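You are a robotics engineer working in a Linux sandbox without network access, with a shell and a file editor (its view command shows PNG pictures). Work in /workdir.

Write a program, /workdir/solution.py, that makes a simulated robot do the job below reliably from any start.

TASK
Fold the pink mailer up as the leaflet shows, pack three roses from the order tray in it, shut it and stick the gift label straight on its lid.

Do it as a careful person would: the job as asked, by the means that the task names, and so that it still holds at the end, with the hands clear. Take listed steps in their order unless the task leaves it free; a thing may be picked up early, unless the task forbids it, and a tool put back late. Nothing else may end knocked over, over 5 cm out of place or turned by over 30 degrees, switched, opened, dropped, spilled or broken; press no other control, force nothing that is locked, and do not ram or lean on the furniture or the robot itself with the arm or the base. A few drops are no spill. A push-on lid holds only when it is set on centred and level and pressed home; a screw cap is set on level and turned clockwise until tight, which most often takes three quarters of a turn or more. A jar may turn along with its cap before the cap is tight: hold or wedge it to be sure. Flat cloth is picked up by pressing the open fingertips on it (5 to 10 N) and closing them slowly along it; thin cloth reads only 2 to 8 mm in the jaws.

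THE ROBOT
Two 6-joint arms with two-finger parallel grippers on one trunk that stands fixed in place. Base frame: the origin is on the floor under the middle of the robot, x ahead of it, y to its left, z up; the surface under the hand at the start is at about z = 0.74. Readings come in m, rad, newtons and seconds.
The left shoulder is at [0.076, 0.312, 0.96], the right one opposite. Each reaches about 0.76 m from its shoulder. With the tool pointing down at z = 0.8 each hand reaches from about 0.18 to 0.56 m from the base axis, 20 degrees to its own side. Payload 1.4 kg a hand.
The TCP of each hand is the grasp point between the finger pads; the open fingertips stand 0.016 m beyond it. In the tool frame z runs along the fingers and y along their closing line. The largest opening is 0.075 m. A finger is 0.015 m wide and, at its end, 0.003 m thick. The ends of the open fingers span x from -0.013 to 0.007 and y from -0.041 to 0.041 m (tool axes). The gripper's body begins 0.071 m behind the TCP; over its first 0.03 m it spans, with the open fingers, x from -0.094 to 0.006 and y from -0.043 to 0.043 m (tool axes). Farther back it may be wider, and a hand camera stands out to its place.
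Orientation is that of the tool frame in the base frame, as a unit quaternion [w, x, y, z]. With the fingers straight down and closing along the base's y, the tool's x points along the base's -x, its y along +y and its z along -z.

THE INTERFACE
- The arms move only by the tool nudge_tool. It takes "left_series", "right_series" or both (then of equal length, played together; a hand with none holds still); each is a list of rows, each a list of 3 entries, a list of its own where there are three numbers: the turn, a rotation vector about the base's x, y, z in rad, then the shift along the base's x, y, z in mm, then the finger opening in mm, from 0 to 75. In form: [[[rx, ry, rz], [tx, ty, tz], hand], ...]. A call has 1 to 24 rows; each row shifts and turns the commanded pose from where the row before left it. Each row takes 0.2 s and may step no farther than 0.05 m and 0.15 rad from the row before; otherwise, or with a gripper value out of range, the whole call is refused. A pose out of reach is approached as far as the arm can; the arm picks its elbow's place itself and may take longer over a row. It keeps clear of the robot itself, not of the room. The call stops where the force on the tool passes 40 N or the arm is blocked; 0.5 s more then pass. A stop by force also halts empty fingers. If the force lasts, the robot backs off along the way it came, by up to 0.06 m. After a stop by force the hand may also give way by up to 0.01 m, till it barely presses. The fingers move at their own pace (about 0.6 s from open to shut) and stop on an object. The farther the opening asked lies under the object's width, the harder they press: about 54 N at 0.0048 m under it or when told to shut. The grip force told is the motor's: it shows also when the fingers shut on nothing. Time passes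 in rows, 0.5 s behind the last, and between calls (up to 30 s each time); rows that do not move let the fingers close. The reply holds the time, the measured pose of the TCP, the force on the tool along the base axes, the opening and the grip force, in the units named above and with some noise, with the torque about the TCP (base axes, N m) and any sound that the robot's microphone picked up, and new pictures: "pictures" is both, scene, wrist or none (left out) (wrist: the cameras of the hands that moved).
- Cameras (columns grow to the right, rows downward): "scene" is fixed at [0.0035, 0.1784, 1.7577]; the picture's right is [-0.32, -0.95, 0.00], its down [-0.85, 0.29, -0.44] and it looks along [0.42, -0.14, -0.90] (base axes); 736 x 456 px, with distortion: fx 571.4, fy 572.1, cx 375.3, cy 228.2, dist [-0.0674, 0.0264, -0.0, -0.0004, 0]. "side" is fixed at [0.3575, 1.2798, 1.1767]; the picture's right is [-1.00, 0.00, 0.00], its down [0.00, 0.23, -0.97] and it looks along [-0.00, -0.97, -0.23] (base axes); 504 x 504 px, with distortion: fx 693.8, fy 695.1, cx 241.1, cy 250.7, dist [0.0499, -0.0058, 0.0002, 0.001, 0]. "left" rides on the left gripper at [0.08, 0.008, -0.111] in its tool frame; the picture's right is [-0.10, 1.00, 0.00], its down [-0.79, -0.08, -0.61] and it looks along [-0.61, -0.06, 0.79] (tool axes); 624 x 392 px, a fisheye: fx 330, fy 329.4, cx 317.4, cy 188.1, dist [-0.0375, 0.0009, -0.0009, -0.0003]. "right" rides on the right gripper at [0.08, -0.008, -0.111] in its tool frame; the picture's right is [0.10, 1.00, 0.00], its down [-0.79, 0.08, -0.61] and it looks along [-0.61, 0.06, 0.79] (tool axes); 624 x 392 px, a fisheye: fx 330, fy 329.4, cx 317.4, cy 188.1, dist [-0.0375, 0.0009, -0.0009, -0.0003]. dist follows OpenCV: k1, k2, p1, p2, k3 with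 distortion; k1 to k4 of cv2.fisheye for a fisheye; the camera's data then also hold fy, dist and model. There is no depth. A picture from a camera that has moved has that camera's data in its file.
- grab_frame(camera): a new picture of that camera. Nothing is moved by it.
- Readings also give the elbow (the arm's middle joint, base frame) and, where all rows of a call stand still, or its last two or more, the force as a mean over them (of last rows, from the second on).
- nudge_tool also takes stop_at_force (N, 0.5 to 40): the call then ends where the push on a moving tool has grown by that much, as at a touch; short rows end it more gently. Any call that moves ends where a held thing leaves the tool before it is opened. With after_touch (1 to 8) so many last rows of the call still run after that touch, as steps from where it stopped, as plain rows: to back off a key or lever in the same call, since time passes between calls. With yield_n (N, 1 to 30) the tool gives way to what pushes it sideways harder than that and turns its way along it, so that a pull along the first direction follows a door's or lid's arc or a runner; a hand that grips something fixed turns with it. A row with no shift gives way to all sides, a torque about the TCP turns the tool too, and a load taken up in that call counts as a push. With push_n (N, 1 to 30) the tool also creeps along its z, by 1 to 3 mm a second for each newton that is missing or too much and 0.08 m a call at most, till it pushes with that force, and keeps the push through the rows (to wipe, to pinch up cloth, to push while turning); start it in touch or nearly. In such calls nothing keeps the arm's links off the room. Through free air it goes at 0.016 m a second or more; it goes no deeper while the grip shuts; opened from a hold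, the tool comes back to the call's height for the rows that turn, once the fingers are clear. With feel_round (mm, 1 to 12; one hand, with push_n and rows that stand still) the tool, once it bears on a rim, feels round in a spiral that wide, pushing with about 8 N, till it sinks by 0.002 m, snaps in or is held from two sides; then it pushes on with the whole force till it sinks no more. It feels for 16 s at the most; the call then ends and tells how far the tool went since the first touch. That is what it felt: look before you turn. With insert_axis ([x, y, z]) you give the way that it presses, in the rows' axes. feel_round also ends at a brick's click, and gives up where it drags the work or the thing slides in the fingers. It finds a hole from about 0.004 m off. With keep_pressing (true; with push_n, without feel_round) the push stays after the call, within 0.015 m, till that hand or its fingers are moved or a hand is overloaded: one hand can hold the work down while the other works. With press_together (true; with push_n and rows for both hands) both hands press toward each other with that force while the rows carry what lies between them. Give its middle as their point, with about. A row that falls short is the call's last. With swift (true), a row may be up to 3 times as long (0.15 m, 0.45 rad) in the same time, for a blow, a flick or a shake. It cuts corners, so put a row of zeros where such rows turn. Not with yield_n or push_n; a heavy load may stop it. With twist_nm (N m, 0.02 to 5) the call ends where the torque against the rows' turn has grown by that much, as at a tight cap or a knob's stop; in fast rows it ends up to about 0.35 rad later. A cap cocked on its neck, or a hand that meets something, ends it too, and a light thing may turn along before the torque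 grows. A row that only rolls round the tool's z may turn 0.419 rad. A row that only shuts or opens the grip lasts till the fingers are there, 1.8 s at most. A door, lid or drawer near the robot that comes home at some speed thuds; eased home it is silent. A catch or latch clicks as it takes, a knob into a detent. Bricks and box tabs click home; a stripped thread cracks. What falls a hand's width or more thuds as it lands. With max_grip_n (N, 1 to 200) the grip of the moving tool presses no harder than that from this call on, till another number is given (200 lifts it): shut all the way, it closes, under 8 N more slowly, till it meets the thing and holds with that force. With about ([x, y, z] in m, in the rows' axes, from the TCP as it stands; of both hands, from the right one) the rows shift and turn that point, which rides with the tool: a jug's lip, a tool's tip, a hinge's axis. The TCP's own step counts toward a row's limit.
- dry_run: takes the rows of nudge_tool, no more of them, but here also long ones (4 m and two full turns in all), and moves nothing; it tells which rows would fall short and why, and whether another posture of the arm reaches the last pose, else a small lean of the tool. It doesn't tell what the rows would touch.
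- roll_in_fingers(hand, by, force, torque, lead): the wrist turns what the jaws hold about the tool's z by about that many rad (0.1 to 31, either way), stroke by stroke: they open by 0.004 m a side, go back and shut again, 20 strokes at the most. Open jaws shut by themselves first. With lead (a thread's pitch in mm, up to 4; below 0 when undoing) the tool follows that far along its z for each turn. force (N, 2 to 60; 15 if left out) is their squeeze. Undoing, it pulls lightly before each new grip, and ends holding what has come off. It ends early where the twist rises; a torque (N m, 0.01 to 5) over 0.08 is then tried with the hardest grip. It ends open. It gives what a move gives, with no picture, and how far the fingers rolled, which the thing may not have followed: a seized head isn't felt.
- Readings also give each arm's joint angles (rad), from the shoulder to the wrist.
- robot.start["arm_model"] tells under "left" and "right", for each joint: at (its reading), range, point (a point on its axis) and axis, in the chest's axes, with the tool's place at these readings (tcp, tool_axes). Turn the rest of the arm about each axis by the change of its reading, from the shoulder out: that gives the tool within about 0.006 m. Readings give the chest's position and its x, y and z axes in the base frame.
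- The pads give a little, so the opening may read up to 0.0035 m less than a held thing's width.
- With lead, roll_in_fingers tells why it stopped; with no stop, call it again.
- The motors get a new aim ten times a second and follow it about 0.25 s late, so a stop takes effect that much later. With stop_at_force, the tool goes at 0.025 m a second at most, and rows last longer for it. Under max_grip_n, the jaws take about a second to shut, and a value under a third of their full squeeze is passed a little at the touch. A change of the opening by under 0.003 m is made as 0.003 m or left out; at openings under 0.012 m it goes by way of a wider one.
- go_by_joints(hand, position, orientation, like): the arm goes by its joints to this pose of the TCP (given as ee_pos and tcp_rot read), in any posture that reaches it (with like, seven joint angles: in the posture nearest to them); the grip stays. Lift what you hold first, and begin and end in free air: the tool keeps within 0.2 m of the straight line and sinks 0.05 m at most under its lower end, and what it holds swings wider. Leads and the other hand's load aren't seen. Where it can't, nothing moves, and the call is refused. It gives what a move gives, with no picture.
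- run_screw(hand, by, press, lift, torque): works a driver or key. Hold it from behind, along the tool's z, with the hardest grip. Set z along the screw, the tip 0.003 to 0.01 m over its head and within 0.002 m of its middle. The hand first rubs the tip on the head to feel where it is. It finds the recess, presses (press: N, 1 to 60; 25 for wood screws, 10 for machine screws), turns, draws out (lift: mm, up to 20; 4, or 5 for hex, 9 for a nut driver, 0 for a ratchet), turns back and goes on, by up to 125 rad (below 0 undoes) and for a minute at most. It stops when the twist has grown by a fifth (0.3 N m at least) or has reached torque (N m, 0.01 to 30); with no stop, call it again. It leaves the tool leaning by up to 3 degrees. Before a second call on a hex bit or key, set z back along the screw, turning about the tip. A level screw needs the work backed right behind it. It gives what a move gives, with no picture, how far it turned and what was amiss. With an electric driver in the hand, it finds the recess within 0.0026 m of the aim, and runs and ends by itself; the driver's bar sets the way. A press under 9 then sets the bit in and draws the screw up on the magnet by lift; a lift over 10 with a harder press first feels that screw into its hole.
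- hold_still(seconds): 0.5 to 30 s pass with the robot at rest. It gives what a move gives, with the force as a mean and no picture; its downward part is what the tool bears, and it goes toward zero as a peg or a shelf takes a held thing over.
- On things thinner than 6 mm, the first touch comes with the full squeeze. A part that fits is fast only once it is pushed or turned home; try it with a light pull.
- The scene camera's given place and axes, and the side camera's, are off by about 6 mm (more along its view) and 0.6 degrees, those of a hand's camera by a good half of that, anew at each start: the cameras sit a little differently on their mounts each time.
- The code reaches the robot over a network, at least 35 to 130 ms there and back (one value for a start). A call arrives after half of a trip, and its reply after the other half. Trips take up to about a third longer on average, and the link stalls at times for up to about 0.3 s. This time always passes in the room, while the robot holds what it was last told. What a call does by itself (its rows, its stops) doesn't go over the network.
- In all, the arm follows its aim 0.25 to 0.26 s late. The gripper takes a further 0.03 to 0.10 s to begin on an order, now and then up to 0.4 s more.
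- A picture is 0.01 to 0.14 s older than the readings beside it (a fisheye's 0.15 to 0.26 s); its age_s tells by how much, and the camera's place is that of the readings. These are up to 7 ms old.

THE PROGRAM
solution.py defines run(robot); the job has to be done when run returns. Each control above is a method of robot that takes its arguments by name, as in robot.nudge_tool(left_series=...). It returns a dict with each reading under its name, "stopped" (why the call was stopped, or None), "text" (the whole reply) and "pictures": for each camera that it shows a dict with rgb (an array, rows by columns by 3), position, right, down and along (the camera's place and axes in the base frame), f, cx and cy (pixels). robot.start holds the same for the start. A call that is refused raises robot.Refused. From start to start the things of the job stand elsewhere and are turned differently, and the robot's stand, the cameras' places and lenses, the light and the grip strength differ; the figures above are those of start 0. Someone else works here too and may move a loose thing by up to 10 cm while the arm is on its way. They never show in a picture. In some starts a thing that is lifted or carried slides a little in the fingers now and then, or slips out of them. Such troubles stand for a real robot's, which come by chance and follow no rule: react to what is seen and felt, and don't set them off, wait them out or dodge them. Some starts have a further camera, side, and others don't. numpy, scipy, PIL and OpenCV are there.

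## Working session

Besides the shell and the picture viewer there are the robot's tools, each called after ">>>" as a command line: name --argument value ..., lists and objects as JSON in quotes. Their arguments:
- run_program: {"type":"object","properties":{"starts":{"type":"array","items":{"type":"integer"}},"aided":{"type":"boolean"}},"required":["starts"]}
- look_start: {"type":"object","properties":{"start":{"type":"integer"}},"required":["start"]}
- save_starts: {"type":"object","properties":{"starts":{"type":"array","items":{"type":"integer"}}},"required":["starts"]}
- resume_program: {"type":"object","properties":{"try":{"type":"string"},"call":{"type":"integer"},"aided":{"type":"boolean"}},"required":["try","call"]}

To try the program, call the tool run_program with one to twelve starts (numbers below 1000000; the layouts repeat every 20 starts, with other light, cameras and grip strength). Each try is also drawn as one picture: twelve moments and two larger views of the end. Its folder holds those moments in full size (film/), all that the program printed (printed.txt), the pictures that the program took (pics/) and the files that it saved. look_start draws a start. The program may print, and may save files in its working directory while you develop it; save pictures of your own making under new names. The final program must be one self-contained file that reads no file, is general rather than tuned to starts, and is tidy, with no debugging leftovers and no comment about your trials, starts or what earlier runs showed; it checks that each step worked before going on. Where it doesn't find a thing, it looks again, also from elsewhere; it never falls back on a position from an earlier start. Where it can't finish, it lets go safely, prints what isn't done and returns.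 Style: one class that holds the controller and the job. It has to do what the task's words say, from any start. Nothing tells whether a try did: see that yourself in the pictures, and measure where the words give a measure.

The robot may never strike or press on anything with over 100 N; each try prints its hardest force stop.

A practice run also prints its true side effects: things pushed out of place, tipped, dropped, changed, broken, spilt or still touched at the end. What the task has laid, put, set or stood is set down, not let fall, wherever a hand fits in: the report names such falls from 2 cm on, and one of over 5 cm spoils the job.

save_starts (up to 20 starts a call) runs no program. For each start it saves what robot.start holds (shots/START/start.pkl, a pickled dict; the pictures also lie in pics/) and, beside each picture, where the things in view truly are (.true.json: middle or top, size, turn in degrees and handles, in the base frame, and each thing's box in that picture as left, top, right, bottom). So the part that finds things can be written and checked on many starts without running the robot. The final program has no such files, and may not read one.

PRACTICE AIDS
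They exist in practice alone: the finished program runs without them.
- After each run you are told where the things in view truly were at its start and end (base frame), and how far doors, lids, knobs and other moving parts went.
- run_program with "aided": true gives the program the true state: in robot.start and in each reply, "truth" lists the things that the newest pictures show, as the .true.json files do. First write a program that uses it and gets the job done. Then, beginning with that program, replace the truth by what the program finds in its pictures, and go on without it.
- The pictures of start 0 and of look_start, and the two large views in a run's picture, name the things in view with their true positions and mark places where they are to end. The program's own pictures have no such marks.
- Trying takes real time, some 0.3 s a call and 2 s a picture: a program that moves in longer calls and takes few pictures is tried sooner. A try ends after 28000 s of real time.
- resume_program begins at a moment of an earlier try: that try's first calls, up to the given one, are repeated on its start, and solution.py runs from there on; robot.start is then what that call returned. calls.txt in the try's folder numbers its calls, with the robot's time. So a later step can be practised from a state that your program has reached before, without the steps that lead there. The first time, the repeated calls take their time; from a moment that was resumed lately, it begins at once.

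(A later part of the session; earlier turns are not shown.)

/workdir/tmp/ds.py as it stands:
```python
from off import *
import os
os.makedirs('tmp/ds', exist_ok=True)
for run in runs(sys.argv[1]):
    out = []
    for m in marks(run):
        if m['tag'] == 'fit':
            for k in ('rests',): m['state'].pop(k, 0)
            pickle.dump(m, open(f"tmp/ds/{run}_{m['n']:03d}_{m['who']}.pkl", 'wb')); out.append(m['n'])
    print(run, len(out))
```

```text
truly, at the start (base frame, m): pink mailer middle [0.313, -0.102, 0.741], turned -105.0 degrees; rose middle [0.439, 0.246, 0.769], turned -149.0 degrees; pink mailer inside top [0.317, -0.103, 0.743], turned -105.0 degrees; rose middle [0.37, 0.277, 0.769], turned -79.0 degrees; rose middle [0.376, 0.353, 0.769], turned -9.0 degrees; gift label middle [0.389, -0.422, 0.815], turned -112.0 degrees; pink mailer front wall middle [0.233, -0.08, 0.741], turned to -0.0 degrees (shut 90.0, open 0.0); pink mailer back wall middle [0.393, -0.123, 0.741], turned to -0.0 degrees (shut 90.0, open 0.0); pink mailer left outer wall middle [0.343, 0.012, 0.741], turned to 0.0 degrees (shut 90.0, open 0.0); pink mailer left back ear middle [0.419, -0.017, 0.741], turned to 0.0 degrees (shut 90.0, open 0.0); pink mailer left front ear middle [0.262, 0.024, 0.741], turned to -0.0 degrees (shut 90.0, open 0.0); pink mailer left wall top middle [0.351, 0.042, 0.741], turned to -0.0 degrees (shut 90.0, open 0.0); pink mailer right outer wall middle [0.283, -0.215, 0.741], turned to 0.0 degrees (shut 90.0, open 0.0); pink mailer left inner wall middle [0.359, 0.073, 0.741], turned to -0.0 degrees (shut 90.0, open 0.0); pink mailer right back ear middle [0.363, -0.227, 0.741], turned to 0.0 degrees (shut 90.0, open 0.0); pink mailer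 right front ear middle [0.207, -0.186, 0.741], turned to -0.0 degrees (shut 90.0, open 0.0)
truly, at the end (base frame, m): pink mailer middle [0.361, -0.137, 0.741], turned -100.0 degrees; rose middle [0.385, -0.14, 0.768], turned -131.0 degrees; pink mailer inside top [0.364, -0.138, 0.743], turned -100.0 degrees; rose middle [0.34, -0.182, 0.768], turned -49.0 degrees; rose middle [0.359, -0.092, 0.768], turned -154.0 degrees; gift label middle [0.364, -0.165, 0.798], turned -98.0 degrees; label feeder middle [0.431, -0.439, 0.777], turned -112.0 degrees; pink mailer right wall top middle [0.346, -0.221, 0.799], turned to 80.8 degrees (shut 90.0, open 0.0); pink mailer right outer wall middle [0.345, -0.225, 0.77], turned to 89.6 degrees (shut 90.0, open 0.0); order tray middle [0.389, 0.288, 0.746], turned 31.0 degrees; pink mailer right inner wall middle [0.346, -0.218, 0.772], turned to 98.4 degrees (shut 90.0, open 0.0); pink mailer right lid wing middle [0.348, -0.211, 0.776], turned to 96.8 degrees (shut 90.0, open 0.0); pink mailer right back ear middle [0.375, -0.226, 0.768], turned to 89.5 degrees (shut 90.0, open 0.0); pink mailer lid middle [0.361, -0.138, 0.796], turned to 91.2 degrees (shut 90.0, open 0.0); pink mailer front wall middle [0.307, -0.128, 0.77], turned to 89.1 degrees (shut 90.0, open 0.0); pink mailer tuck flap middle [0.31, -0.129, 0.769], turned to 88.3 degrees (shut 90.0, open 0.0)
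truly, parts that move: pink mailer front wall turns from 90 (shut) to 0 (open) degrees: -0 at the start, -0.4 to 89.9 on the way, 89.1 at the end; pink mailer back wall turns from 90 (shut) to 0 (open) degrees: -0 at the start, -0 to 161.5 on the way, 91.3 at the end; pink mailer left outer wall turns from 90 (shut) to 0 (open) degrees: 0 at the start, -0.1 to 90.4 on the way, 89.6 at the end; pink mailer left back ear turns from 90 (shut) to 0 (open) degrees: 0 at the start, -75.4 to 145.9 on the way, 89.5 at the end; pink mailer left front ear turns from 90 (shut) to 0 (open) degrees: -0 at the start, -0 to 167.5 on the way, 89.5 at the end; pink mailer left wall top turns from 90 (shut) to 0 (open) degrees: -0 at the start, -0 to 98 on the way, 81.3 at the end; pink mailer right outer wall turns from 90 (shut) to 0 (open) degrees: 0 at the start, -0.1 to 90.1 on the way, 89.6 at the end; pink mailer left inner wall turns from 90 (shut) to 0 (open) degrees: -0 at the start, -0.1 to 110.6 on the way, 97.9 at the end

start 28: the program ran to its end; ended at 1274 s after 654 calls; force stops 0; side effects: none; picture: runs/081_start28/film.png
truly, at the start (base frame, m): pink mailer middle [0.316, 0.025, 0.741], turned -112.0 degrees; rose middle [0.421, 0.284, 0.769], turned 130.0 degrees; pink mailer inside top [0.32, 0.023, 0.743], turned -112.0 degrees; rose middle [0.442, 0.407, 0.769], turned -10.0 degrees; rose middle [0.475, 0.338, 0.769], turned 60.0 degrees; gift label middle [0.408, -0.345, 0.815], turned -66.0 degrees; pink mailer front wall middle [0.24, 0.055, 0.741], turned to -0.0 degrees (shut 90.0, open 0.0); pink mailer right front ear middle [0.2, -0.046, 0.741], turned to -0.0 degrees (shut 90.0, open 0.0); pink mailer right outer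 wall middle [0.272, -0.084, 0.741], turned to 0.0 degrees (shut 90.0, open 0.0); pink mailer right wall top middle [0.26, -0.114, 0.741], turned to -0.0 degrees (shut 90.0, open 0.0); pink mailer back wall middle [0.393, -0.006, 0.741], turned to -0.0 degrees (shut 90.0, open 0.0); pink mailer right back ear middle [0.351, -0.106, 0.741], turned to 0.0 degrees (shut 90.0, open 0.0); pink mailer right inner wall middle [0.249, -0.143, 0.741], turned to -0.0 degrees (shut 90.0, open 0.0); pink mailer left front ear middle [0.281, 0.156, 0.741], turned to -0.0 degrees (shut 90.0, open 0.0); pink mailer left outer wall middle [0.359, 0.133, 0.741], turned to 0.0 degrees (shut 90.0, open 0.0); pink mailer left back ear middle [0.432, 0.095, 0.741], turned to 0.0 degrees (shut 90.0, open 0.0)
truly, at the end (base frame, m): pink mailer middle [0.431, -0.113, 0.741], turned -106.0 degrees; rose middle [0.463, -0.112, 0.768], turned -34.0 degrees; pink mailer inside top [0.435, -0.114, 0.743], turned -106.0 degrees; rose middle [0.428, -0.152, 0.768], turned -132.0 degrees; rose middle [0.421, 0.284, 0.769], turned 130.0 degrees; gift label middle [0.432, -0.13, 0.798], turned -105.0 degrees; label feeder middle [0.45, -0.327, 0.777], turned -66.0 degrees; order tray middle [0.453, 0.342, 0.746], turned 170.0 degrees; pink mailer right wall top middle [0.407, -0.195, 0.799], turned to 80.1 degrees (shut 90.0, open 0.0); pink mailer right front ear middle [0.378, -0.186, 0.769], turned to 89.6 degrees (shut 90.0, open 0.0); pink mailer right outer wall middle [0.407, -0.198, 0.77], turned to 89.6 degrees (shut 90.0, open 0.0); pink mailer right inner wall middle [0.409, -0.191, 0.772], turned to 99.1 degrees (shut 90.0, open 0.0); pink mailer right lid wing middle [0.411, -0.185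, 0.775], turned to 96.3 degrees (shut 90.0, open 0.0); pink mailer lid middle [0.432, -0.113, 0.796], turned to 91.4 degrees (shut 90.0, open 0.0)
truly, parts that move: pink mailer front wall turns from 90 (shut) to 0 (open) degrees: -0 at the start, -0 to 89.7 on the way, 89.3 at the end; pink mailer right front ear turns from 90 (shut) to 0 (open) degrees: -0 at the start, -0 to 171.7 on the way, 89.6 at the end; pink mailer right outer wall turns from 90 (shut) to 0 (open) degrees: 0 at the start, -0.1 to 90.3 on the way, 89.6 at the end; pink mailer right wall top turns from 90 (shut) to 0 (open) degrees: -0 at the start, -0 to 98.1 on the way, 80.1 at the end; pink mailer back wall turns from 90 (shut) to 0 (open) degrees: -0 at the start, -0 to 161.3 on the way, 91.2 at the end; pink mailer right back ear turns from 90 (shut) to 0 (open) degrees: 0 at the start, -74.7 to 154 on the way, 89.5 at the end; pink mailer right inner wall turns from 90 (shut) to 0 (open) degrees: -0 at the start, -0 to 111.3 on the way, 99.1 at the end; pink mailer left front ear turns from 90 (shut) to 0 (open) degrees: -0 at the start, -0 to 170.9 on the way, 89.8 at the end

start 30: the program ran to its end; ended at 1300 s after 663 calls; force stops 1, the hardest at 40 N; side effects: none; picture: runs/081_start30/film.png
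truly, at the start (base frame, m): pink mailer middle [0.426, -0.151, 0.741], turned -83.0 degrees; rose middle [0.622, 0.2, 0.769], turned 63.0 degrees; pink mailer inside top [0.43, -0.151, 0.743], turned -83.0 degrees; rose middle [0.586, 0.267, 0.769], turned -7.0 degrees; rose middle [0.571, 0.144, 0.769], turned 133.0 degrees; gift label middle [0.499, -0.465, 0.815], turned -78.0 degrees; pink mailer front wall middle [0.345, -0.161, 0.741], turned to -0.0 degrees (shut 90.0, open 0.0); pink mailer right front ear middle [0.359, -0.269, 0.741], turned to -0.0 degrees (shut 90.0, open 0.0); pink mailer right outer wall middle [0.441, -0.267, 0.741], turned to 0.0 degrees (shut 90.0, open 0.0); pink mailer left front ear middle [0.332, -0.053, 0.741], turned to -0.0 degrees (shut 90.0, open 0.0); pink mailer right wall top middle [0.445, -0.299, 0.741], turned to -0.0 degrees (shut 90.0, open 0.0); pink mailer left outer wall middle [0.412, -0.035, 0.741], turned to 0.0 degrees (shut 90.0, open 0.0); pink mailer back wall middle [0.508, -0.141, 0.741], turned to -0.0 degrees (shut 90.0, open 0.0); pink mailer right inner wall middle [0.449, -0.33, 0.741], turned to -0.0 degrees (shut 90.0, open 0.0); pink mailer right back ear middle [0.52, -0.249, 0.741], turned to 0.0 degrees (shut 90.0, open 0.0); pink mailer left wall top middle [0.408, -0.003, 0.741], turned to -0.0 degrees (shut 90.0, open 0.0)
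truly, at the end (base frame, m): pink mailer middle [0.402, -0.156, 0.741], turned -111.0 degrees; rose middle [0.426, -0.158, 0.768], turned 102.0 degrees; pink mailer inside top [0.405, -0.157, 0.743], turned -111.0 degrees; rose middle [0.375, -0.194, 0.768], turned 3.0 degrees; rose middle [0.41, -0.109, 0.768], turned -99.0 degrees; gift label middle [0.395, -0.173, 0.798], turned -111.0 degrees; pink mailer right wall top middle [0.371, -0.235, 0.799], turned to 80.7 degrees (shut 90.0, open 0.0); pink mailer right outer wall middle [0.37, -0.238, 0.77], turned to 89.6 degrees (shut 90.0, open 0.0); pink mailer right front ear middle [0.343, -0.224, 0.769], turned to 89.5 degrees (shut 90.0, open 0.0); pink mailer right inner wall middle [0.373, -0.232, 0.772], turned to 98.5 degrees (shut 90.0, open 0.0); pink mailer right back ear middle [0.399, -0.246, 0.768], turned to 89.5 degrees (shut 90.0, open 0.0); pink mailer right lid wing middle [0.376, -0.226, 0.775], turned to 96.1 degrees (shut 90.0, open 0.0); label feeder middle [0.544, -0.455, 0.777], turned -78.0 degrees; pink mailer lid middle [0.402, -0.156, 0.796], turned to 91.4 degrees (shut 90.0, open 0.0); pink mailer front wall middle [0.351, -0.136, 0.77], turned to 89.3 degrees (shut 90.0, open 0.0); pink mailer tuck flap middle [0.354, -0.137, 0.769], turned to 88.2 degrees (shut 90.0, open 0.0)
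truly, parts that move: pink mailer front wall turns from 90 (shut) to 0 (open) degrees: -0 at the start, -0 to 91.3 on the way, 89.3 at the end; pink mailer right front ear turns from 90 (shut) to 0 (open) degrees: -0 at the start, -0 to 168.2 on the way, 89.5 at the end; pink mailer right outer wall turns from 90 (shut) to 0 (open) degrees: 0 at the start, -0.1 to 90.4 on the way, 89.6 at the end; pink mailer left front ear turns from 90 (shut) to 0 (open) degrees: -0 at the start, -0.6 to 167 on the way, 89.7 at the end; pink mailer right wall top turns from 90 (shut) to 0 (open) degrees: -0 at the start, -0 to 98.8 on the way, 80.7 at the end; pink mailer left outer wall turns from 90 (shut) to 0 (open) degrees: 0 at the start, 0 to 90.5 on the way, 89.6 at the end; pink mailer back wall turns from 90 (shut) to 0 (open) degrees: -0 at the start, -0 to 161 on the way, 91.1 at the end; pink mailer right inner wall turns from 90 (shut) to 0 (open) degrees: -0 at the start, -0 to 109.5 on the way, 98.5 at the end

start 31: the program ran to its end; ended at 547 s after 267 calls; force stops 0; side effects: none; picture: runs/081_start31/film.png
truly, at the start (base frame, m): pink mailer middle [0.418, 0.038, 0.741], turned -71.0 degrees; rose middle [0.551, 0.377, 0.769], turned -11.0 degrees; pink mailer inside top [0.421, 0.04, 0.743], turned -71.0 degrees; rose middle [0.483, 0.411, 0.769], turned 59.0 degrees; rose middle [0.606, 0.43, 0.769], turned -81.0 degrees; gift label middle [0.516, -0.229, 0.815], turned -112.0 degrees; pink mailer front wall middle [0.34, 0.012, 0.741], turned to -0.0 degrees (shut 90.0, open 0.0); pink mailer right front ear middle [0.375, -0.09, 0.741], turned to -0.0 degrees (shut 90.0, open 0.0); pink mailer left front ear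 middle [0.306, 0.115, 0.741], turned to -0.0 degrees (shut 90.0, open 0.0); pink mailer right outer wall middle [0.455, -0.073, 0.741], turned to 0.0 degrees (shut 90.0, open 0.0); pink mailer right wall top middle [0.465, -0.103, 0.741], turned to -0.0 degrees (shut 90.0, open 0.0); pink mailer left outer wall middle [0.38, 0.149, 0.741], turned to 0.0 degrees (shut 90.0, open 0.0); pink mailer right inner wall middle [0.475, -0.132, 0.741], turned to -0.0 degrees (shut 90.0, open 0.0); pink mailer left wall top middle [0.37, 0.179, 0.741], turned to -0.0 degrees (shut 90.0, open 0.0); pink mailer back wall middle [0.496, 0.065, 0.741], turned to -0.0 degrees (shut 90.0, open 0.0); pink mailer right back ear middle [0.529, -0.039, 0.741], turned to 0.0 degrees (shut 90.0, open 0.0)
truly, at the end (base frame, m): pink mailer middle [0.464, 0.077, 0.741], turned -77.0 degrees; rose middle [0.551, 0.381, 0.769], turned -13.0 degrees; pink mailer inside top [0.467, 0.078, 0.743], turned -77.0 degrees; rose middle [0.483, 0.416, 0.769], turned 57.0 degrees; rose middle [0.606, 0.432, 0.769], turned -83.0 degrees; gift label middle [0.516, -0.229, 0.815], turned -112.0 degrees; pink mailer left inner wall middle [0.424, 0.253, 0.743], turned to 0.9 degrees (shut 90.0, open 0.0); order tray middle [0.548, 0.403, 0.746], turned 97.0 degrees; pink mailer left wall top middle [0.431, 0.222, 0.742], turned to 0.7 degrees (shut 90.0, open 0.0); pink mailer left lid wing middle [0.512, 0.188, 0.85], turned to 0.0 degrees (shut 90.0, open 0.0); pink mailer left outer wall middle [0.438, 0.191, 0.742], turned to 0.5 degrees (shut 90.0, open 0.0); pink mailer left front ear middle [0.394, 0.142, 0.777], turned to 103.5 degrees (shut 90.0, open 0.0); pink mailer left back ear middle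 [0.479, 0.17, 0.772], turned to 82.7 degrees (shut 90.0, open 0.0); label feeder middle [0.558, -0.246, 0.777], turned -112.0 degrees
truly, parts that move: pink mailer front wall turns from 90 (shut) to 0 (open) degrees: -0 at the start, -0 to 87.3 on the way, 50.5 at the end; pink mailer right front ear turns from 90 (shut) to 0 (open) degrees: -0 at the start, -0 to 3.9 on the way, 1.3 at the end; pink mailer left front ear turns from 90 (shut) to 0 (open) degrees: -0 at the start, -1.4 to 172 on the way, 103.5 at the end; pink mailer right outer wall turns from 90 (shut) to 0 (open) degrees: 0 at the start, -0.1 to 4.6 on the way, 0 at the end; pink mailer right wall top turns from 90 (shut) to 0 (open) degrees: -0 at the start, -0 to 2.5 on the way, 1.2 at the end; pink mailer left outer wall turns from 90 (shut) to 0 (open) degrees: 0 at the start, 0 to 0.6 on the way, 0.5 at the end; pink mailer right inner wall turns from 90 (shut) to 0 (open) degrees: -0 at the start, -0 to -0 on the way, -0 at the end; pink mailer left wall top turns from 90 (shut) to 0 (open) degrees: -0 at the start, -0 to 1.3 on the way, 0.7 at the end
Not done: fold the mailer, pack the roses, shut the lid, stick the label on. Reason: an ear does not stay folded in.

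start 34: the program ran to its end; ended at 708 s after 331 calls; force stops 1, the hardest at 40 N; side effects: none; picture: runs/081_start34/film.png
truly, at the start (base frame, m): pink mailer middle [0.304, -0.121, 0.741], turned -99.0 degrees; rose middle [0.54, 0.246, 0.769], turned -96.0 degrees; pink mailer inside top [0.308, -0.122, 0.743], turned -99.0 degrees; rose middle [0.416, 0.259, 0.769], turned 44.0 degrees; rose middle [0.473, 0.209, 0.769], turned -26.0 degrees; gift label middle [0.388, -0.384, 0.815], turned -88.0 degrees; pink mailer back wall middle [0.386, -0.134, 0.741], turned to -0.0 degrees (shut 90.0, open 0.0); pink mailer front wall middle [0.223, -0.109, 0.741], turned to -0.0 degrees (shut 90.0, open 0.0); pink mailer right outer wall middle [0.286, -0.237, 0.741], turned to 0.0 degrees (shut 90.0, open 0.0); pink mailer right back ear middle [0.368, -0.241, 0.741], turned to 0.0 degrees (shut 90.0, open 0.0); pink mailer right front ear middle [0.208, -0.216, 0.741], turned to -0.0 degrees (shut 90.0, open 0.0); pink mailer left outer wall middle [0.322, -0.006, 0.741], turned to 0.0 degrees (shut 90.0, open 0.0); pink mailer right wall top middle [0.282, -0.269, 0.741], turned to -0.0 degrees (shut 90.0, open 0.0); pink mailer left back ear middle [0.401, -0.026, 0.741], turned to 0.0 degrees (shut 90.0, open 0.0); pink mailer left front ear middle [0.24, -0.002, 0.741], turned to -0.0 degrees (shut 90.0, open 0.0); pink mailer lid middle [0.466, -0.146, 0.741], turned to -0.0 degrees (shut 90.0, open 0.0)
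truly, at the end (base frame, m): pink mailer middle [0.384, -0.094, 0.741], turned -84.0 degrees; rose middle [0.541, 0.248, 0.769], turned -97.0 degrees; pink mailer inside top [0.388, -0.094, 0.743], turned -84.0 degrees; rose middle [0.418, 0.263, 0.769], turned 43.0 degrees; rose middle [0.474, 0.212, 0.769], turned -27.0 degrees; gift label middle [0.388, -0.384, 0.815], turned -88.0 degrees; label feeder middle [0.433, -0.382, 0.777], turned -88.0 degrees; pink mailer right inner wall middle [0.403, -0.273, 0.743], turned to -0.0 degrees (shut 90.0, open 0.0); pink mailer right front ear middle [0.326, -0.21, 0.763], turned to 1.3 degrees (shut 90.0, open 0.0); pink mailer right wall top middle [0.4, -0.242, 0.742], turned to 1.2 degrees (shut 90.0, open 0.0); pink mailer right lid wing middle [0.455, -0.185, 0.851], turned to 0.1 degrees (shut 90.0, open 0.0); pink mailer right outer wall middle [0.397, -0.21, 0.742], turned to 0.4 degrees (shut 90.0, open 0.0); pink mailer right back ear middle [0.459, -0.194, 0.768], turned to -19.3 degrees (shut 90.0, open 0.0); order tray middle [0.477, 0.234, 0.746], turned 83.0 degrees; pink mailer front wall middle [0.313, -0.102, 0.764], turned to 52.0 degrees (shut 90.0, open 0.0); pink mailer tuck flap middle [0.449, -0.087, 0.928], turned to 0.5 degrees (shut 90.0, open 0.0)
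truly, parts that move: pink mailer back wall turns from 90 (shut) to 0 (open) degrees: -0 at the start, -0 to 161.8 on the way, 86.5 at the end; pink mailer front wall turns from 90 (shut) to 0 (open) degrees: -0 at the start, -2.3 to 87.4 on the way, 52 at the end; pink mailer right outer wall turns from 90 (shut) to 0 (open) degrees: 0 at the start, -0.1 to 4.6 on the way, 0.4 at the end; pink mailer right back ear turns from 90 (shut) to 0 (open) degrees: 0 at the start, -76.2 to 0.1 on the way, -19.3 at the end; pink mailer right front ear turns from 90 (shut) to 0 (open) degrees: -0 at the start, -0 to 4 on the way, 1.3 at the end; pink mailer left outer wall turns from 90 (shut) to 0 (open) degrees: 0 at the start, -0.6 to 90.4 on the way, 52 at the end; pink mailer right wall top turns from 90 (shut) to 0 (open) degrees: -0 at the start, -0 to 2.7 on the way, 1.2 at the end; pink mailer left back ear turns from 90 (shut) to 0 (open) degrees: 0 at the start, -76.5 to 144.7 on the way, 83.7 at the end
Not done: fold the mailer, pack the roses, shut the lid, stick the label on. Reason: the left wall does not lock.

start 36: the program ran to its end; ended at 1401 s after 690 calls; force stops 0; side effects: none; picture: runs/081_start36/film.png
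truly, at the start (base frame, m): pink mailer middle [0.413, -0.046, 0.741], turned -71.0 degrees; rose middle [0.428, 0.258, 0.769], turned -50.0 degrees; pink mailer inside top [0.417, -0.045, 0.743], turned -71.0 degrees; rose middle [0.396, 0.327, 0.769], turned 20.0 degrees; rose middle [0.504, 0.265, 0.769], turned -120.0 degrees; gift label middle [0.518, -0.353, 0.815], turned -72.0 degrees; label feeder middle [0.562, -0.339, 0.777], turned -72.0 degrees; order tray middle [0.439, 0.277, 0.746], turned 60.0 degrees; pink mailer right front ear middle [0.371, -0.175, 0.741], turned to -0.0 degrees (shut 90.0, open 0.0); pink mailer right inner wall middle [0.471, -0.217, 0.741], turned to -0.0 degrees (shut 90.0, open 0.0); pink mailer right wall top middle [0.461, -0.187, 0.741], turned to -0.0 degrees (shut 90.0, open 0.0); pink mailer right outer wall middle [0.451, -0.157, 0.741], turned to 0.0 degrees (shut 90.0, open 0.0); pink mailer front wall middle [0.335, -0.073, 0.741], turned to -0.0 degrees (shut 90.0, open 0.0)
truly, at the end (base frame, m): pink mailer middle [0.407, -0.082, 0.741], turned -102.0 degrees; rose middle [0.433, -0.085, 0.768], turned -145.0 degrees; pink mailer inside top [0.411, -0.083, 0.743], turned -102.0 degrees; rose middle [0.391, -0.124, 0.768], turned -174.0 degrees; rose middle [0.409, -0.034, 0.768], turned -57.0 degrees; gift label middle [0.402, -0.102, 0.798], turned -102.0 degrees; order tray middle [0.439, 0.277, 0.746], turned 60.0 degrees; pink mailer right wall top middle [0.389, -0.166, 0.799], turned to 80.2 degrees (shut 90.0, open 0.0); label feeder middle [0.562, -0.339, 0.777], turned -72.0 degrees; pink mailer right front ear middle [0.359, -0.159, 0.769], turned to 89.5 degrees (shut 90.0, open 0.0);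 pink mailer right outer wall middle [0.389, -0.169, 0.77], turned to 89.6 degrees (shut 90.0, open 0.0); pink mailer right inner wall middle [0.39, -0.162, 0.772], turned to 98.9 degrees (shut 90.0, open 0.0); pink mailer right lid wing middle [0.392, -0.155, 0.776], turned to 96.8 degrees (shut 90.0, open 0.0); pink mailer right back ear middle [0.418, -0.172, 0.768], turned to 89.5 degrees (shut 90.0, open 0.0)
truly, parts that move: pink mailer right front ear turns from 90 (shut) to 0 (open) degrees: -0 at the start, -0 to 167.6 on the way, 89.5 at the end; pink mailer right inner wall turns from 90 (shut) to 0 (open) degrees: -0 at the start, -0 to 110.9 on the way, 98.9 at the end; pink mailer right wall top turns from 90 (shut) to 0 (open) degrees: -0 at the start, -0 to 98.1 on the way, 80.2 at the end; pink mailer right outer wall turns from 90 (shut) to 0 (open) degrees: 0 at the start, -0.1 to 90.4 on the way, 89.6 at the end; pink mailer front wall turns from 90 (shut) to 0 (open) degrees: -0 at the start, -1 to 90 on the way, 89.2 at the end; pink mailer left inner wall turns from 90 (shut) to 0 (open) degrees: -0 at the start, -0 to 110.7 on the way, 97.2 at the end; pink mailer left back ear turns from 90 (shut) to 0 (open) degrees: 0 at the start, -73 to 145 on the way, 89.5 at the end; pink mailer left lid wing turns from 90 (shut) to 0 (open) degrees: 0 at the start, 0 to 172 on the way, 95.7 at the end

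start 37: the program ran to its end; ended at 1273 s after 634 calls; force stops 0; side effects: none; picture: runs/081_start37/film.png
truly, at the start (base frame, m): pink mailer middle [0.417, 0.001, 0.741], turned -60.0 degrees; rose middle [0.578, 0.388, 0.769], turned 84.0 degrees; pink mailer inside top [0.421, 0.003, 0.743], turned -60.0 degrees; rose middle [0.521, 0.438, 0.769], turned 14.0 degrees; rose middle [0.55, 0.317, 0.769], turned 154.0 degrees; gift label middle [0.474, -0.327, 0.815], turned -88.0 degrees; pink mailer left inner wall middle [0.328, 0.158, 0.741], turned to -0.0 degrees (shut 90.0, open 0.0); pink mailer left wall top middle [0.344, 0.13, 0.741], turned to -0.0 degrees (shut 90.0, open 0.0); pink mailer left outer wall middle [0.359, 0.103, 0.741], turned to 0.0 degrees (shut 90.0, open 0.0); pink mailer left back ear middle [0.434, 0.135, 0.741], turned to 0.0 degrees (shut 90.0, open 0.0); pink mailer left front ear middle [0.293, 0.055, 0.741], turned to -0.0 degrees (shut 90.0, open 0.0); pink mailer left lid wing middle [0.512, 0.167, 0.741], turned to 0.0 degrees (shut 90.0, open 0.0); label feeder middle [0.52, -0.325, 0.777], turned -88.0 degrees; order tray middle [0.557, 0.383, 0.746], turned -166.0 degrees; pink mailer back wall middle [0.489, 0.042, 0.741], turned to -0.0 degrees (shut 90.0, open 0.0); pink mailer front wall middle [0.346, -0.04, 0.741], turned to -0.0 degrees (shut 90.0, open 0.0)
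truly, at the end (base frame, m): pink mailer middle [0.391, -0.034, 0.741], turned -105.0 degrees; rose middle [0.42, -0.037, 0.768], turned -11.0 degrees; pink mailer inside top [0.395, -0.035, 0.743], turned -105.0 degrees; rose middle [0.392, -0.071, 0.768], turned -139.0 degrees; rose middle [0.399, 0.006, 0.768], turned 89.0 degrees; gift label middle [0.388, -0.052, 0.798], turned -104.0 degrees; label feeder middle [0.52, -0.325, 0.777], turned -88.0 degrees; order tray middle [0.557, 0.383, 0.746], turned -166.0 degrees; pink mailer right wall top middle [0.369, -0.116, 0.799], turned to 79.2 degrees (shut 90.0, open 0.0); pink mailer right outer wall middle [0.368, -0.12, 0.77], turned to 89.6 degrees (shut 90.0, open 0.0); pink mailer right front ear middle [0.34, -0.108, 0.769], turned to 89.8 degrees (shut 90.0, open 0.0); pink mailer right inner wall middle [0.37, -0.113, 0.772], turned to 100.0 degrees (shut 90.0, open 0.0); pink mailer right back ear middle [0.398, -0.124, 0.768], turned to 89.5 degrees (shut 90.0, open 0.0); pink mailer right lid wing middle [0.373, -0.106, 0.776], turned to 97.1 degrees (shut 90.0, open 0.0)
truly, parts that move: pink mailer left inner wall turns from 90 (shut) to 0 (open) degrees: -0 at the start, -0 to 110.9 on the way, 97 at the end; pink mailer left wall top turns from 90 (shut) to 0 (open) degrees: -0 at the start, -0 to 98.1 on the way, 82.2 at the end; pink mailer left outer wall turns from 90 (shut) to 0 (open) degrees: 0 at the start, 0 to 90.4 on the way, 89.6 at the end; pink mailer left back ear turns from 90 (shut) to 0 (open) degrees: 0 at the start, -76.6 to 143.9 on the way, 89.5 at the end; pink mailer left front ear turns from 90 (shut) to 0 (open) degrees: -0 at the start, -0.7 to 169.3 on the way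, 89.8 at the end; pink mailer left lid wing turns from 90 (shut) to 0 (open) degrees: 0 at the start, -0.4 to 172 on the way, 94 at the end; pink mailer back wall turns from 90 (shut) to 0 (open) degrees: -0 at the start, -0 to 161.8 on the way, 91.1 at the end; pink mailer front wall turns from 90 (shut) to 0 (open) degrees: -0 at the start, -0 to 89.9 on the way, 89.4 at the end

start 38: the program ran to its end; ended at 805 s after 374 calls; force stops 0; side effects: none; picture: runs/081_start38/film.png
truly, at the start (base frame, m): pink mailer middle [0.405, -0.107, 0.741], turned -96.0 degrees; rose middle [0.407, 0.222, 0.769], turned 110.0 degrees; pink mailer inside top [0.409, -0.107, 0.743], turned -96.0 degrees; rose middle [0.451, 0.285, 0.769], turned 180.0 degrees; rose middle [0.524, 0.264, 0.769], turned -110.0 degrees; gift label middle [0.505, -0.383, 0.815], turned -83.0 degrees; pink mailer front wall middle [0.323, -0.098, 0.741], turned to -0.0 degrees (shut 90.0, open 0.0); pink mailer right front ear middle [0.312, -0.206, 0.741], turned to -0.0 degrees (shut 90.0, open 0.0); pink mailer right outer wall middle [0.392, -0.223, 0.741], turned to 0.0 degrees (shut 90.0, open 0.0); pink mailer right wall top middle [0.389, -0.255, 0.741], turned to -0.0 degrees (shut 90.0, open 0.0); pink mailer left front ear middle [0.335, 0.01, 0.741], turned to -0.0 degrees (shut 90.0, open 0.0); pink mailer right inner wall middle [0.385, -0.286, 0.741], turned to -0.0 degrees (shut 90.0, open 0.0); pink mailer left outer wall middle [0.417, 0.01, 0.741], turned to 0.0 degrees (shut 90.0, open 0.0); pink mailer back wall middle [0.487, -0.116, 0.741], turned to -0.0 degrees (shut 90.0, open 0.0); pink mailer right back ear middle [0.474, -0.223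, 0.741], turned to 0.0 degrees (shut 90.0, open 0.0); order tray middle [0.458, 0.264, 0.746], turned -70.0 degrees
truly, at the end (base frame, m): pink mailer middle [0.363, -0.081, 0.741], turned -83.0 degrees; rose middle [0.407, 0.222, 0.769], turned 110.0 degrees; pink mailer inside top [0.367, -0.08, 0.743], turned -83.0 degrees; rose middle [0.451, 0.285, 0.769], turned 180.0 degrees; rose middle [0.524, 0.264, 0.769], turned -110.0 degrees; gift label middle [0.505, -0.383, 0.815], turned -83.0 degrees; pink mailer right inner wall middle [0.385, -0.259, 0.743], turned to -0.0 degrees (shut 90.0, open 0.0); pink mailer right wall top middle [0.382, -0.228, 0.742], turned to 1.1 degrees (shut 90.0, open 0.0); label feeder middle [0.55, -0.377, 0.777], turned -83.0 degrees; order tray middle [0.458, 0.264, 0.746], turned -70.0 degrees; pink mailer right lid wing middle [0.432, -0.171, 0.852], turned to 0.0 degrees (shut 90.0, open 0.0); pink mailer right front ear middle [0.341, -0.163, 0.77], turned to 103.5 degrees (shut 90.0, open 0.0); pink mailer right outer wall middle [0.378, -0.197, 0.742], turned to 0.6 degrees (shut 90.0, open 0.0); pink mailer right back ear middle [0.405, -0.163, 0.769], turned to 84.3 degrees (shut 90.0, open 0.0); pink mailer tuck flap middle [0.421, -0.073, 0.928], turned to 1.0 degrees (shut 90.0, open 0.0); pink mailer front wall middle [0.308, -0.087, 0.77], turned to 86.3 degrees (shut 90.0, open 0.0)
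truly, parts that move: pink mailer front wall turns from 90 (shut) to 0 (open) degrees: -0 at the start, -0 to 87.3 on the way, 86.3 at the end; pink mailer right front ear turns from 90 (shut) to 0 (open) degrees: -0 at the start, -0 to 172 on the way, 103.5 at the end; pink mailer right outer wall turns from 90 (shut) to 0 (open) degrees: 0 at the start, -0.1 to 4.4 on the way, 0.6 at the end; pink mailer right wall top turns from 90 (shut) to 0 (open) degrees: -0 at the start, -0 to 2.4 on the way, 1.1 at the end; pink mailer left front ear turns from 90 (shut) to 0 (open) degrees: -0 at the start, -0 to 170.8 on the way, 89.5 at the end; pink mailer right inner wall turns from 90 (shut) to 0 (open) degrees: -0 at the start, -0 to -0 on the way, -0 at the end; pink mailer left outer wall turns from 90 (shut) to 0 (open) degrees: 0 at the start, -0.2 to 90.4 on the way, 89.6 at the end; pink mailer back wall turns from 90 (shut) to 0 (open) degrees: -0 at the start, -0 to 160.5 on the way, 88.5 at the end
Not done: fold the mailer, pack the roses, shut the lid, stick the label on. Reason: an ear does not stay folded in.

start 39: the program ran to its end; ended at 1255 s after 643 calls; force stops 0; side effects: none; picture: runs/081_start39/film.png
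truly, at the start (base frame, m): pink mailer middle [0.29, -0.017, 0.741], turned -62.0 degrees; rose middle [0.492, 0.405, 0.769], turned -31.0 degrees; pink mailer inside top [0.293, -0.015, 0.743], turned -62.0 degrees; rose middle [0.51, 0.282, 0.769], turned -171.0 degrees; rose middle [0.457, 0.337, 0.769], turned -101.0 degrees; gift label middle [0.402, -0.279, 0.815], turned -98.0 degrees; pink mailer front wall middle [0.217, -0.056, 0.741], turned to -0.0 degrees (shut 90.0, open 0.0); pink mailer right front ear middle [0.269, -0.151, 0.741], turned to -0.0 degrees (shut 90.0, open 0.0); pink mailer right outer wall middle [0.345, -0.121, 0.741], turned to 0.0 degrees (shut 90.0, open 0.0); pink mailer right wall top middle [0.36, -0.149, 0.741], turned to -0.0 degrees (shut 90.0, open 0.0); pink mailer back wall middle [0.363, 0.022, 0.741], turned to -0.0 degrees (shut 90.0, open 0.0); pink mailer right back ear middle [0.412, -0.075, 0.741], turned to 0.0 degrees (shut 90.0, open 0.0); pink mailer right inner wall middle [0.375, -0.176, 0.741], turned to -0.0 degrees (shut 90.0, open 0.0); pink mailer left front ear middle [0.167, 0.04, 0.741], turned to -0.0 degrees (shut 90.0, open 0.0); pink mailer left outer wall middle [0.235, 0.086, 0.741], turned to 0.0 degrees (shut 90.0, open 0.0); pink mailer left back ear middle [0.31, 0.117, 0.741], turned to 0.0 degrees (shut 90.0, open 0.0)
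truly, at the end (base frame, m): pink mailer middle [0.388, -0.004, 0.741], turned -105.0 degrees; rose middle [0.418, -0.009, 0.768], turned -149.0 degrees; rose middle [0.366, -0.043, 0.768], turned 132.0 degrees; rose middle [0.39, 0.041, 0.768], turned -109.0 degrees; gift label middle [0.387, -0.018, 0.798], turned -105.0 degrees; label feeder middle [0.447, -0.285, 0.777], turned -98.0 degrees; order tray middle [0.479, 0.34, 0.746], turned 9.0 degrees; pink mailer right wall top middle [0.366, -0.086, 0.799], turned to 81.5 degrees (shut 90.0, open 0.0)
truly, parts that move: pink mailer front wall turns from 90 (shut) to 0 (open) degrees: -0 at the start, -0 to 90.6 on the way, 89.4 at the end; pink mailer right front ear turns from 90 (shut) to 0 (open) degrees: -0 at the start, -0 to 167.7 on the way, 89.5 at the end; pink mailer right outer wall turns from 90 (shut) to 0 (open) degrees: 0 at the start, -0.1 to 90.4 on the way, 89.6 at the end; pink mailer right wall top turns from 90 (shut) to 0 (open) degrees: -0 at the start, -0 to 98.2 on the way, 81.5 at the end; pink mailer back wall turns from 90 (shut) to 0 (open) degrees: -0 at the start, -0 to 161.5 on the way, 91 at the end; pink mailer right back ear turns from 90 (shut) to 0 (open) degrees: 0 at the start, -75.2 to 143 on the way, 89.7 at the end; pink mailer right inner wall turns from 90 (shut) to 0 (open) degrees: -0 at the start, -0 to 102.5 on the way, 97.7 at the end; pink mailer left front ear turns from 90 (shut) to 0 (open) degrees: -0 at the start, -0 to 172 on the way, 89.5 at the end
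```

```bash
cd /workdir; ./sm 081 | cut -c1-330; ./py tmp/ds.py 081 >/dev/null; for s in 31 38; do grep "LOOK fold_ear" runs/081_start$s/log.txt | tail -5; done; grep -h " roses " runs/081_start2[48]/log.txt; grep -h -A1 '!!' runs/081_start*/log.txt | grep -i -A1 'force' | cut -c1-250
```

```text
081_start21 pry_earx2 fold_earx3 clicks ['270', '346'] thuds [] hard places ['[4107,397]', '[7736,484]'] end t 1271.9 cpu 79
081_start23 lock_side_wallx4 clicks [] thuds [] hard places [] EXC Failed('the left wall does not lock') ['fold_mailer:1509', 'lock_side:1485'] end t 644.5 cpu 38
081_start24 fold_earx4 lock_side_wallx2 clicks ['291', '357'] thuds [] hard places ['[7170,457]'] end t 1279.9 cpu 74
081_start26 pry_earx2 lock_side_wallx2 shut_lidx2 clicks ['300', '360'] thuds [] hard places ['[1088,323]']    tight route right [-5,-7,122,1] end t 1391.9 cpu 80
081_start28 lay_out_blankx2 lock_side_wallx2 shut_lidx2 clicks ['266', '348'] thuds [] hard places ['[7191,270]', '[3772,786]'] end t 1273.9 cpu 76
081_start30 lock_side_wallx2 take_side_wallx2 clicks ['267', '338'] thuds [] hard places ['[647,418]'] end t 1300.3 cpu 79
081_start31 fold_earx5 clicks [] thuds [] hard places [] EXC Failed('an ear does not stay folded in') ['fold_mailer:1509', 'lock_side:1480'] end t 547.4 cpu 36
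081_start34 lay_out_blankx2 lock_side_wallx4 clicks [] thuds [] hard places [] EXC Failed('the left wall does not lock') ['fold_mailer:1509', 'lock_side:1485'] end t 708.0 cpu 40
081_start36 lay_out_blankx2 fold_earx4 pack_rosex4 shut_lidx2 clicks ['288', '357'] thuds [] hard places ['[5062,348]'] end t 1401.0 cpu 80
081_start37 lock_side_wallx2 shut_lidx2 clicks ['263', '335'] thuds [] hard places ['[6971,208]', '[7723,535]'] end t 1272.8 cpu 75
081_start38 lift_back_wallx2 lock_side_wallx2 fold_earx5 clicks ['288'] thuds [] hard places [] EXC Failed('an ear does not stay folded in') ['fold_mailer:1511', 'lock_side:1480'] end t 805.3 cpu 49
081_start39 clicks ['252', '329'] thuds [] hard places ['[1675,177]', '[6756,209]', '[10361,507]'] end t 1255.0 cpu 76
220 LOOK fold_ear  => ok 0.01/0 fw=105 lbe=85 rbe=-11 [-2,1,0]
231 LOOK fold_ear  => ok 0.01/0 fw=102 lfe=-3 rbe=-10 [-3,1,0]
242 LOOK fold_ear  => ok 0.01/0 fw=103 lfe=-3 rbe=-10 [-2,0,0]
253 LOOK fold_ear  => ok 0.01/0 fw=102 lfe=-4 rbe=-9 [-2,0,-1]
264 LOOK fold_ear  => ok 0.01/0 fw=100 lfe=-3 rbe=-7 [-3,0,-1]
326 LOOK fold_ear  => ok 0.04/0 tk=6 rbe=82 [-5,1,0]
337 LOOK fold_ear  => ok 0.04/0 l=-5 tk=6 rfe=-2 [-5,1,0]
348 LOOK fold_ear  => ok 0.04/0 l=-6 tk=7 rfe=-2 [-4,1,1]
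359 LOOK fold_ear  => ok 0.04/0 fw=92 l=-6 tk=7 rfe=-2 [-3,1,0]
370 LOOK fold_ear  => ok 0.03/0 l=-6 tk=8 rfe=-2 [-2,1,0]
3 roses ['[217,307]', '[252,241]', '[199,185]'] true ['[204,209,0]', '[256,264,0]', '[220,331,0]']
106 roses ['[210,310]', '[247,244]', '[195,188]'] true ['[202,191,0]', '[252,247,0]', '[216,313,0]']
392 roses ['[172,307]', '[126,365]'] true ['[135,244,0]', '[175,308,0]', '[128,367,0]']
413 roses ['[19,-1]', '[-39,57]'] true ['[22,-1,0]', '[128,367,0]', '[136,244,0]']
416 roses ['[127,365]'] true ['[22,-1,0]', '[128,367,0]', '[136,244,0]']
436 roses ['[-6,-45]', '[24,0]', '[-41,56]'] true ['[23,-1,0]', '[-8,-48,0]', '[95,251,0]']
3 roses ['[6,281]', '[36,351]', '[-20,403]'] true ['[-3,279,0]', '[-28,402,0]', '[28,349,0]']
107 roses ['[1,279]', '[32,348]', '[-25,400]'] true ['[1,279,0]', '[-26,401,0]', '[30,350,0]']
382 roses ['[166,309]', '[148,379]'] true ['[104,266,0]', '[148,383,0]', '[167,309,0]']
403 roses ['[21,1]'] true ['[23,1,0]', '[149,383,0]', '[104,266,0]']
406 roses ['[141,373]'] true ['[23,1,0]', '[149,383,0]', '[104,266,0]']
426 roses ['[-27,-47]', '[24,-1]', '[4,-62]'] true ['[22,1,0]', '[-10,-53,0]', '[61,270,0]']
   !! 346 ['heard: click, click', 'stopped in row 9 (right hand): the force on the tool passed its limit at 58 N (the readings are from after the stop); the commanded pose is now the measured one']
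347 lock_side_wall r [-12,-87,16] d=[-1,0,0] F=[2,2,-3] g=18.1 box=[3,2,1] bw=90 fw=88 riw=100 rwt=80
--
   !! 602 ['stopped in row 14 (right hand): the force on the tool passed its limit at 46 N (the readings are from after the stop); the commanded pose is now the measured one']
603 play r [-5,-8,95] d=[0,0,-2] F=[0,0,-1] g=60.7 fw=89 l=91 label=[123,-281,75,46,0] tk=88
--
   !! 267 ['stopped in row 3 (right hand): the force on the tool passed its limit at 40 N (the readings are from after the stop); the commanded pose is now the measured one']
268 roll_side_wall l [-13,72,27] d=[-1,-6,-3] F=[1,-2,0] g=16.8 box=[0,0,-1] l=-4 lbe=90 lfe=90 liw=87 low=90 lwt=80
--
   !! 272 ['stopped in row 19 (right hand): the force on the tool passed its limit at 40 N (the readings are from after the stop); the commanded pose is now the measured one']
273 lock_side_wall l [-13,84,17] d=[2,-3,1] F=[1,-2,-3] g=18.0 box=[-1,3,0] liw=96 lwt=75
--
   !! 357 ['heard: click, click', 'stopped in row 19 (right hand): the force on the tool passed its limit at 40 N (the readings are from after the stop); the commanded pose is now the measured one']
358 lock_side_wall r [-11,-86,17] d=[1,1,1] F=[1,-1,-3] g=18.3 box=[2,-2,1] bw=86 riw=99 rwt=80
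--
   !! 255 ['stopped in row 13 (right hand): the force on the tool passed its limit at 40 N (the readings are from after the stop); the commanded pose is now the measured one']
256 lock_side_wall l [-16,92,12] d=[-3,1,-4] F=[0,-1,0] g=17.6 box=[-3,3,0] fw=87 l=0 lbe=90 lfe=90 liw=103 low=90 lwt=76
--
   !! 286 ['stopped in row 13 (right hand): the force on the tool passed its limit at 40 N (the readings are from after the stop); the commanded pose is now the measured one']
287 lock_side_wall l [-9,82,16] d=[3,-3,0] F=[1,0,1] g=17.5 box=[-1,0,0] l=0 lwt=75
```

```bash
cd /workdir && for s in 23 34; do echo == $s; awk '/LOOK raise_front_wall/{f=1} f' runs/081_start$s/log.txt | grep -v "play\|settle\|release\|fold_ear [lr] " | head -34 | cut -c1-170; done
```

```text
== 23
198 LOOK raise_front_wall  => ok 0.01/0 fw=86 bw=83 lbe=-20 rbe=-14 tilt=0 [0,0,0]
place [333,-74,3] [351,-93,-7] [3592,10]
200 hold_down r [-56,-50,24] d=[0,1,-1] F=[2,-1,1] g=2.1 box=[0,2,0] fw=86
201 slide r [-47,-59,24] d=[1,1,0] F=[2,2,0] g=2.1 box=[17,-17,-10] bw=84 l=0
202 hold_down r [-57,-49,24] d=[-1,1,0] F=[-1,-3,12] g=2.1 box=[-1,3,1]
208 LOOK make_room  => ok 0.01/0 rbe=-13 [0,0,0]
209 travel l=-1 lbe=-20
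213 travel bw=83 l=0
218 LOOK fold_ear  => ok 0.01/0 lbe=79 rbe=-12 [0,-1,0]
219 travel box=[0,0,0]
224 travel bw=83 l=0
229 LOOK fold_ear  => ok 0.01/0 lfe=103 rbe=-12 [0,0,0]
231 tip_up r [-56,-54,31] d=[0,1,3] F=[0,2,7] g=2.1 box=[1,-1,0] fw=87 lift=8 row=3 rwt=3 tilt=6
   edge [2,-3,36]
232 roll_side_wall l [-6,201,10] d=[4,5,2] F=[-3,5,2] g=0.0 box=[2,-2,-1] fw=86 lift=7 rfe=2
233 roll_side_wall l [-6,194,23] d=[5,-1,1] F=[0,1,-3] g=0.0 box=[2,-4,-1] fw=87 lift=0 liw=7 low=13 lwt=8 row=1 rwt=1 tilt=0
233 roll_side_wall r [-56,-54,24] d=[0,-2,0] F=[-3,-8,14] g=2.1 
   !! 236 ['stopped in row 9 (left hand): the held thing left the tool; the commanded pose is now the measured one']
237 roll_side_wall l [-18,78,27] d=[-6,0,-3] F=[-3,3,1] g=13.8 box=[0,1,-1] bw=85 fw=86 l=-1 lbe=90 lfe=90 liw=100 low=90 lwt=73
238 lock_side_wall l [-20,89,30] d=[-7,0,-13] F=[1,-2,-3] g=9.0 box=[-1,4,0] bw=84 l=1 liw=110 lwt=70 tilt=1
239 lock_side_wall l [-15,86,14] d=[-2,-3,-2] F=[0,-1,2] g=18.0 box=[-1,3,0] lbe=89 lfe=89 liw=98 low=89 lwt=73 tilt=0
240 lock_side_wall l [-12,86,16] d=[1,-3,0] F=[0,-2,2] g=18.0 box=[-2,3,0] lwt=74
241 lock_side_wall l [-10,86,19] d=[3,-3,3] F=[-1,-1,3] g=17.7 box=[-2,2,0] bw=85 liw=99 lwt=73
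242 lock_side_wall l [-9,85,20] d=[4,-4,4] F=[-1,-2,2] g=17.7 box=[-3,1,0] liw=98 lwt=74 rfe=1
244 lock_side_wall l [-52,88,135] d=[3,-2,0] F=[0,0,-3] g=27.6 bw=85 l=0
250 LOOK lock_side_wall  => ok 0.01/0 lfe=103 lbe=79 low=50 lwt=14 liw=98 rbe=-13 [-1,0,0]
251 travel bw=84 l=1 lbe=82 low=52
253 roll_side_wall l [-19,77,25] d=[-7,-1,-5] F=[-1,-2,1] g=13.8 bw=86 l=-3 lbe=89 liw=103 low=89 lwt=71
254 lock_side_wall l [-17,87,33] d=[-5,2,-10] F=[-2,0,-3] g=8.7 bw=84 l=2 lbe=90 lfe=90 liw=111 low=90 lwt=69
255 lock_side_wall l [-12,82,15] d=[0,-3,-1] F=[1,-1,2] g=17.7 box=[-1,-1,0] bw=85 lbe=89 lfe=89 liw=98 low=89 lwt=72
256 lock_side_wall l [-10,83,17] d=[2,-2,1] F=[0,-1,3] g=17.7 lwt=74
257 lock_side_wall l [-10,83,19] d=[2,-2,3] F=[-1,-1,3] g=17.7 lwt=73
258 lock_side_wall l [-10,83,19] d=[2,-2,3] F=[1,-2,1] g=17.7 box=[-2,-1,0] lwt=74
260 lock_side_wall l [-52,91,138] d=[3,1,3] F=[0,1,-2] g=27.6 box=[-2,-2,0] bw=85 l=-1
== 34
218 LOOK raise_front_wall  => ok 0.01/0 fw=84 bw=81 lbe=-18 rbe=-14 tilt=0 [-1,0,0]
place [362,-47,-2] [363,-93,-1] [1695,17]
220 hold_down r [-59,-49,24] d=[-1,2,0] F=[-1,-4,2] g=2.1 box=[-1,2,0] fw=85
221 slide r [-47,-95,28] d=[8,3,3] F=[2,3,0] g=2.1 box=[10,-43,1] bw=82 fw=81 l=0 tilt=2
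222 hold_down r [-54,-49,24] d=[-4,-1,-4] F=[-3,-1,7] g=2.1 box=[5,2,0] fw=85 tilt=0
228 LOOK make_room  => ok 0.01/0 [0,0,0]
229 travel l=-1 lbe=-20
233 travel bw=81 l=0
238 LOOK fold_ear  => ok 0.01/0 lbe=84 rbe=-13 [0,1,1]
239 travel box=[0,1,0]
244 travel box=[0,1,1] l=0
249 LOOK fold_ear  => ok 0.01/0 lfe=98 rbe=-14 [1,0,0]
253 travel l=0
258 LOOK nudge_back_wall  => ok 0.01/0 bw=89 rbe=-13 [1,1,0]
259 travel l=1
260 tip_up r [-55,-59,28] d=[-2,-6,-4] F=[0,2,3] g=2.1 box=[3,-7,-1] lift=4 row=3 tilt=4
   edge [7,-9,25]
261 roll_side_wall l [1,196,8] d=[6,6,0] F=[-1,5,3] g=0.0 box=[5,-9,-1] fw=84 liw=0 low=-1 lwt=0 rfe=2 rwt=2 tilt=5
262 roll_side_wall l [-2,191,22] d=[3,2,0] F=[0,2,-3] g=0.0 box=[3,-8,-1] fw=85 lift=0 liw=7 low=11 lwt=8 rfe=1 row=1 rwt=1 tilt=0
262 roll_side_wall r [-55,-58,24] d=[-2,-8,-4] F=[-3,-6,11] g=2.1 
   !! 265 ['stopped in row 8 (left hand): the held thing left the tool; the commanded pose is now the measured one']
266 roll_side_wall l [-14,81,28] d=[-2,3,-2] F=[-1,3,-2] g=12.3 box=[1,3,-1] bw=86 fw=86 l=2 lbe=90 lfe=90 liw=104 low=90 lwt=70
267 lock_side_wall l [-16,88,41] d=[-3,-4,-2] F=[-1,-2,2] g=8.8 box=[0,4,0] bw=87 l=0 liw=111 lwt=69
268 lock_side_wall l [-13,85,17] d=[1,-7,1] F=[0,-3,2] g=17.5 bw=88 lbe=89 lfe=89 liw=96 low=89 lwt=75
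269 lock_side_wall l [-11,87,18] d=[3,-5,2] F=[-1,-2,2] g=17.8 box=[-1,5,1]
270 lock_side_wall l [-10,88,18] d=[3,-5,2] F=[-1,-2,2] g=17.8 box=[-1,6,1]
271 lock_side_wall l [-10,88,18] d=[3,-5,2] F=[0,-2,2] g=17.8 box=[-2,6,1]
273 lock_side_wall l [-56,90,135] d=[-1,0,0] F=[1,0,-2] g=28.0 bw=88 l=0
279 LOOK lock_side_wall  => ok 0.01/0 lfe=98 low=50 lwt=17 liw=101 rbe=-13 [-1,0,0]
280 travel bw=86 l=2
282 roll_side_wall l [-19,77,24] d=[-7,-1,-6] F=[-1,-2,-2] g=14.0 box=[-1,1,0] l=1 lbe=89 lfe=89 liw=101 low=89 lwt=72
283 lock_side_wall l [-18,87,35] d=[-6,2,-8] F=[-3,1,-2] g=8.8 box=[-1,2,0] l=-1 lbe=90 lfe=90 liw=110 low=90 lwt=70
284 lock_side_wall l [-13,83,15] d=[-1,-2,-1] F=[0,-1,1] g=17.8 lbe=89 lfe=89 liw=96 low=89 lwt=74
285 lock_side_wall l [-10,83,19] d=[2,-2,3] F=[-1,0,2] g=17.8 
```

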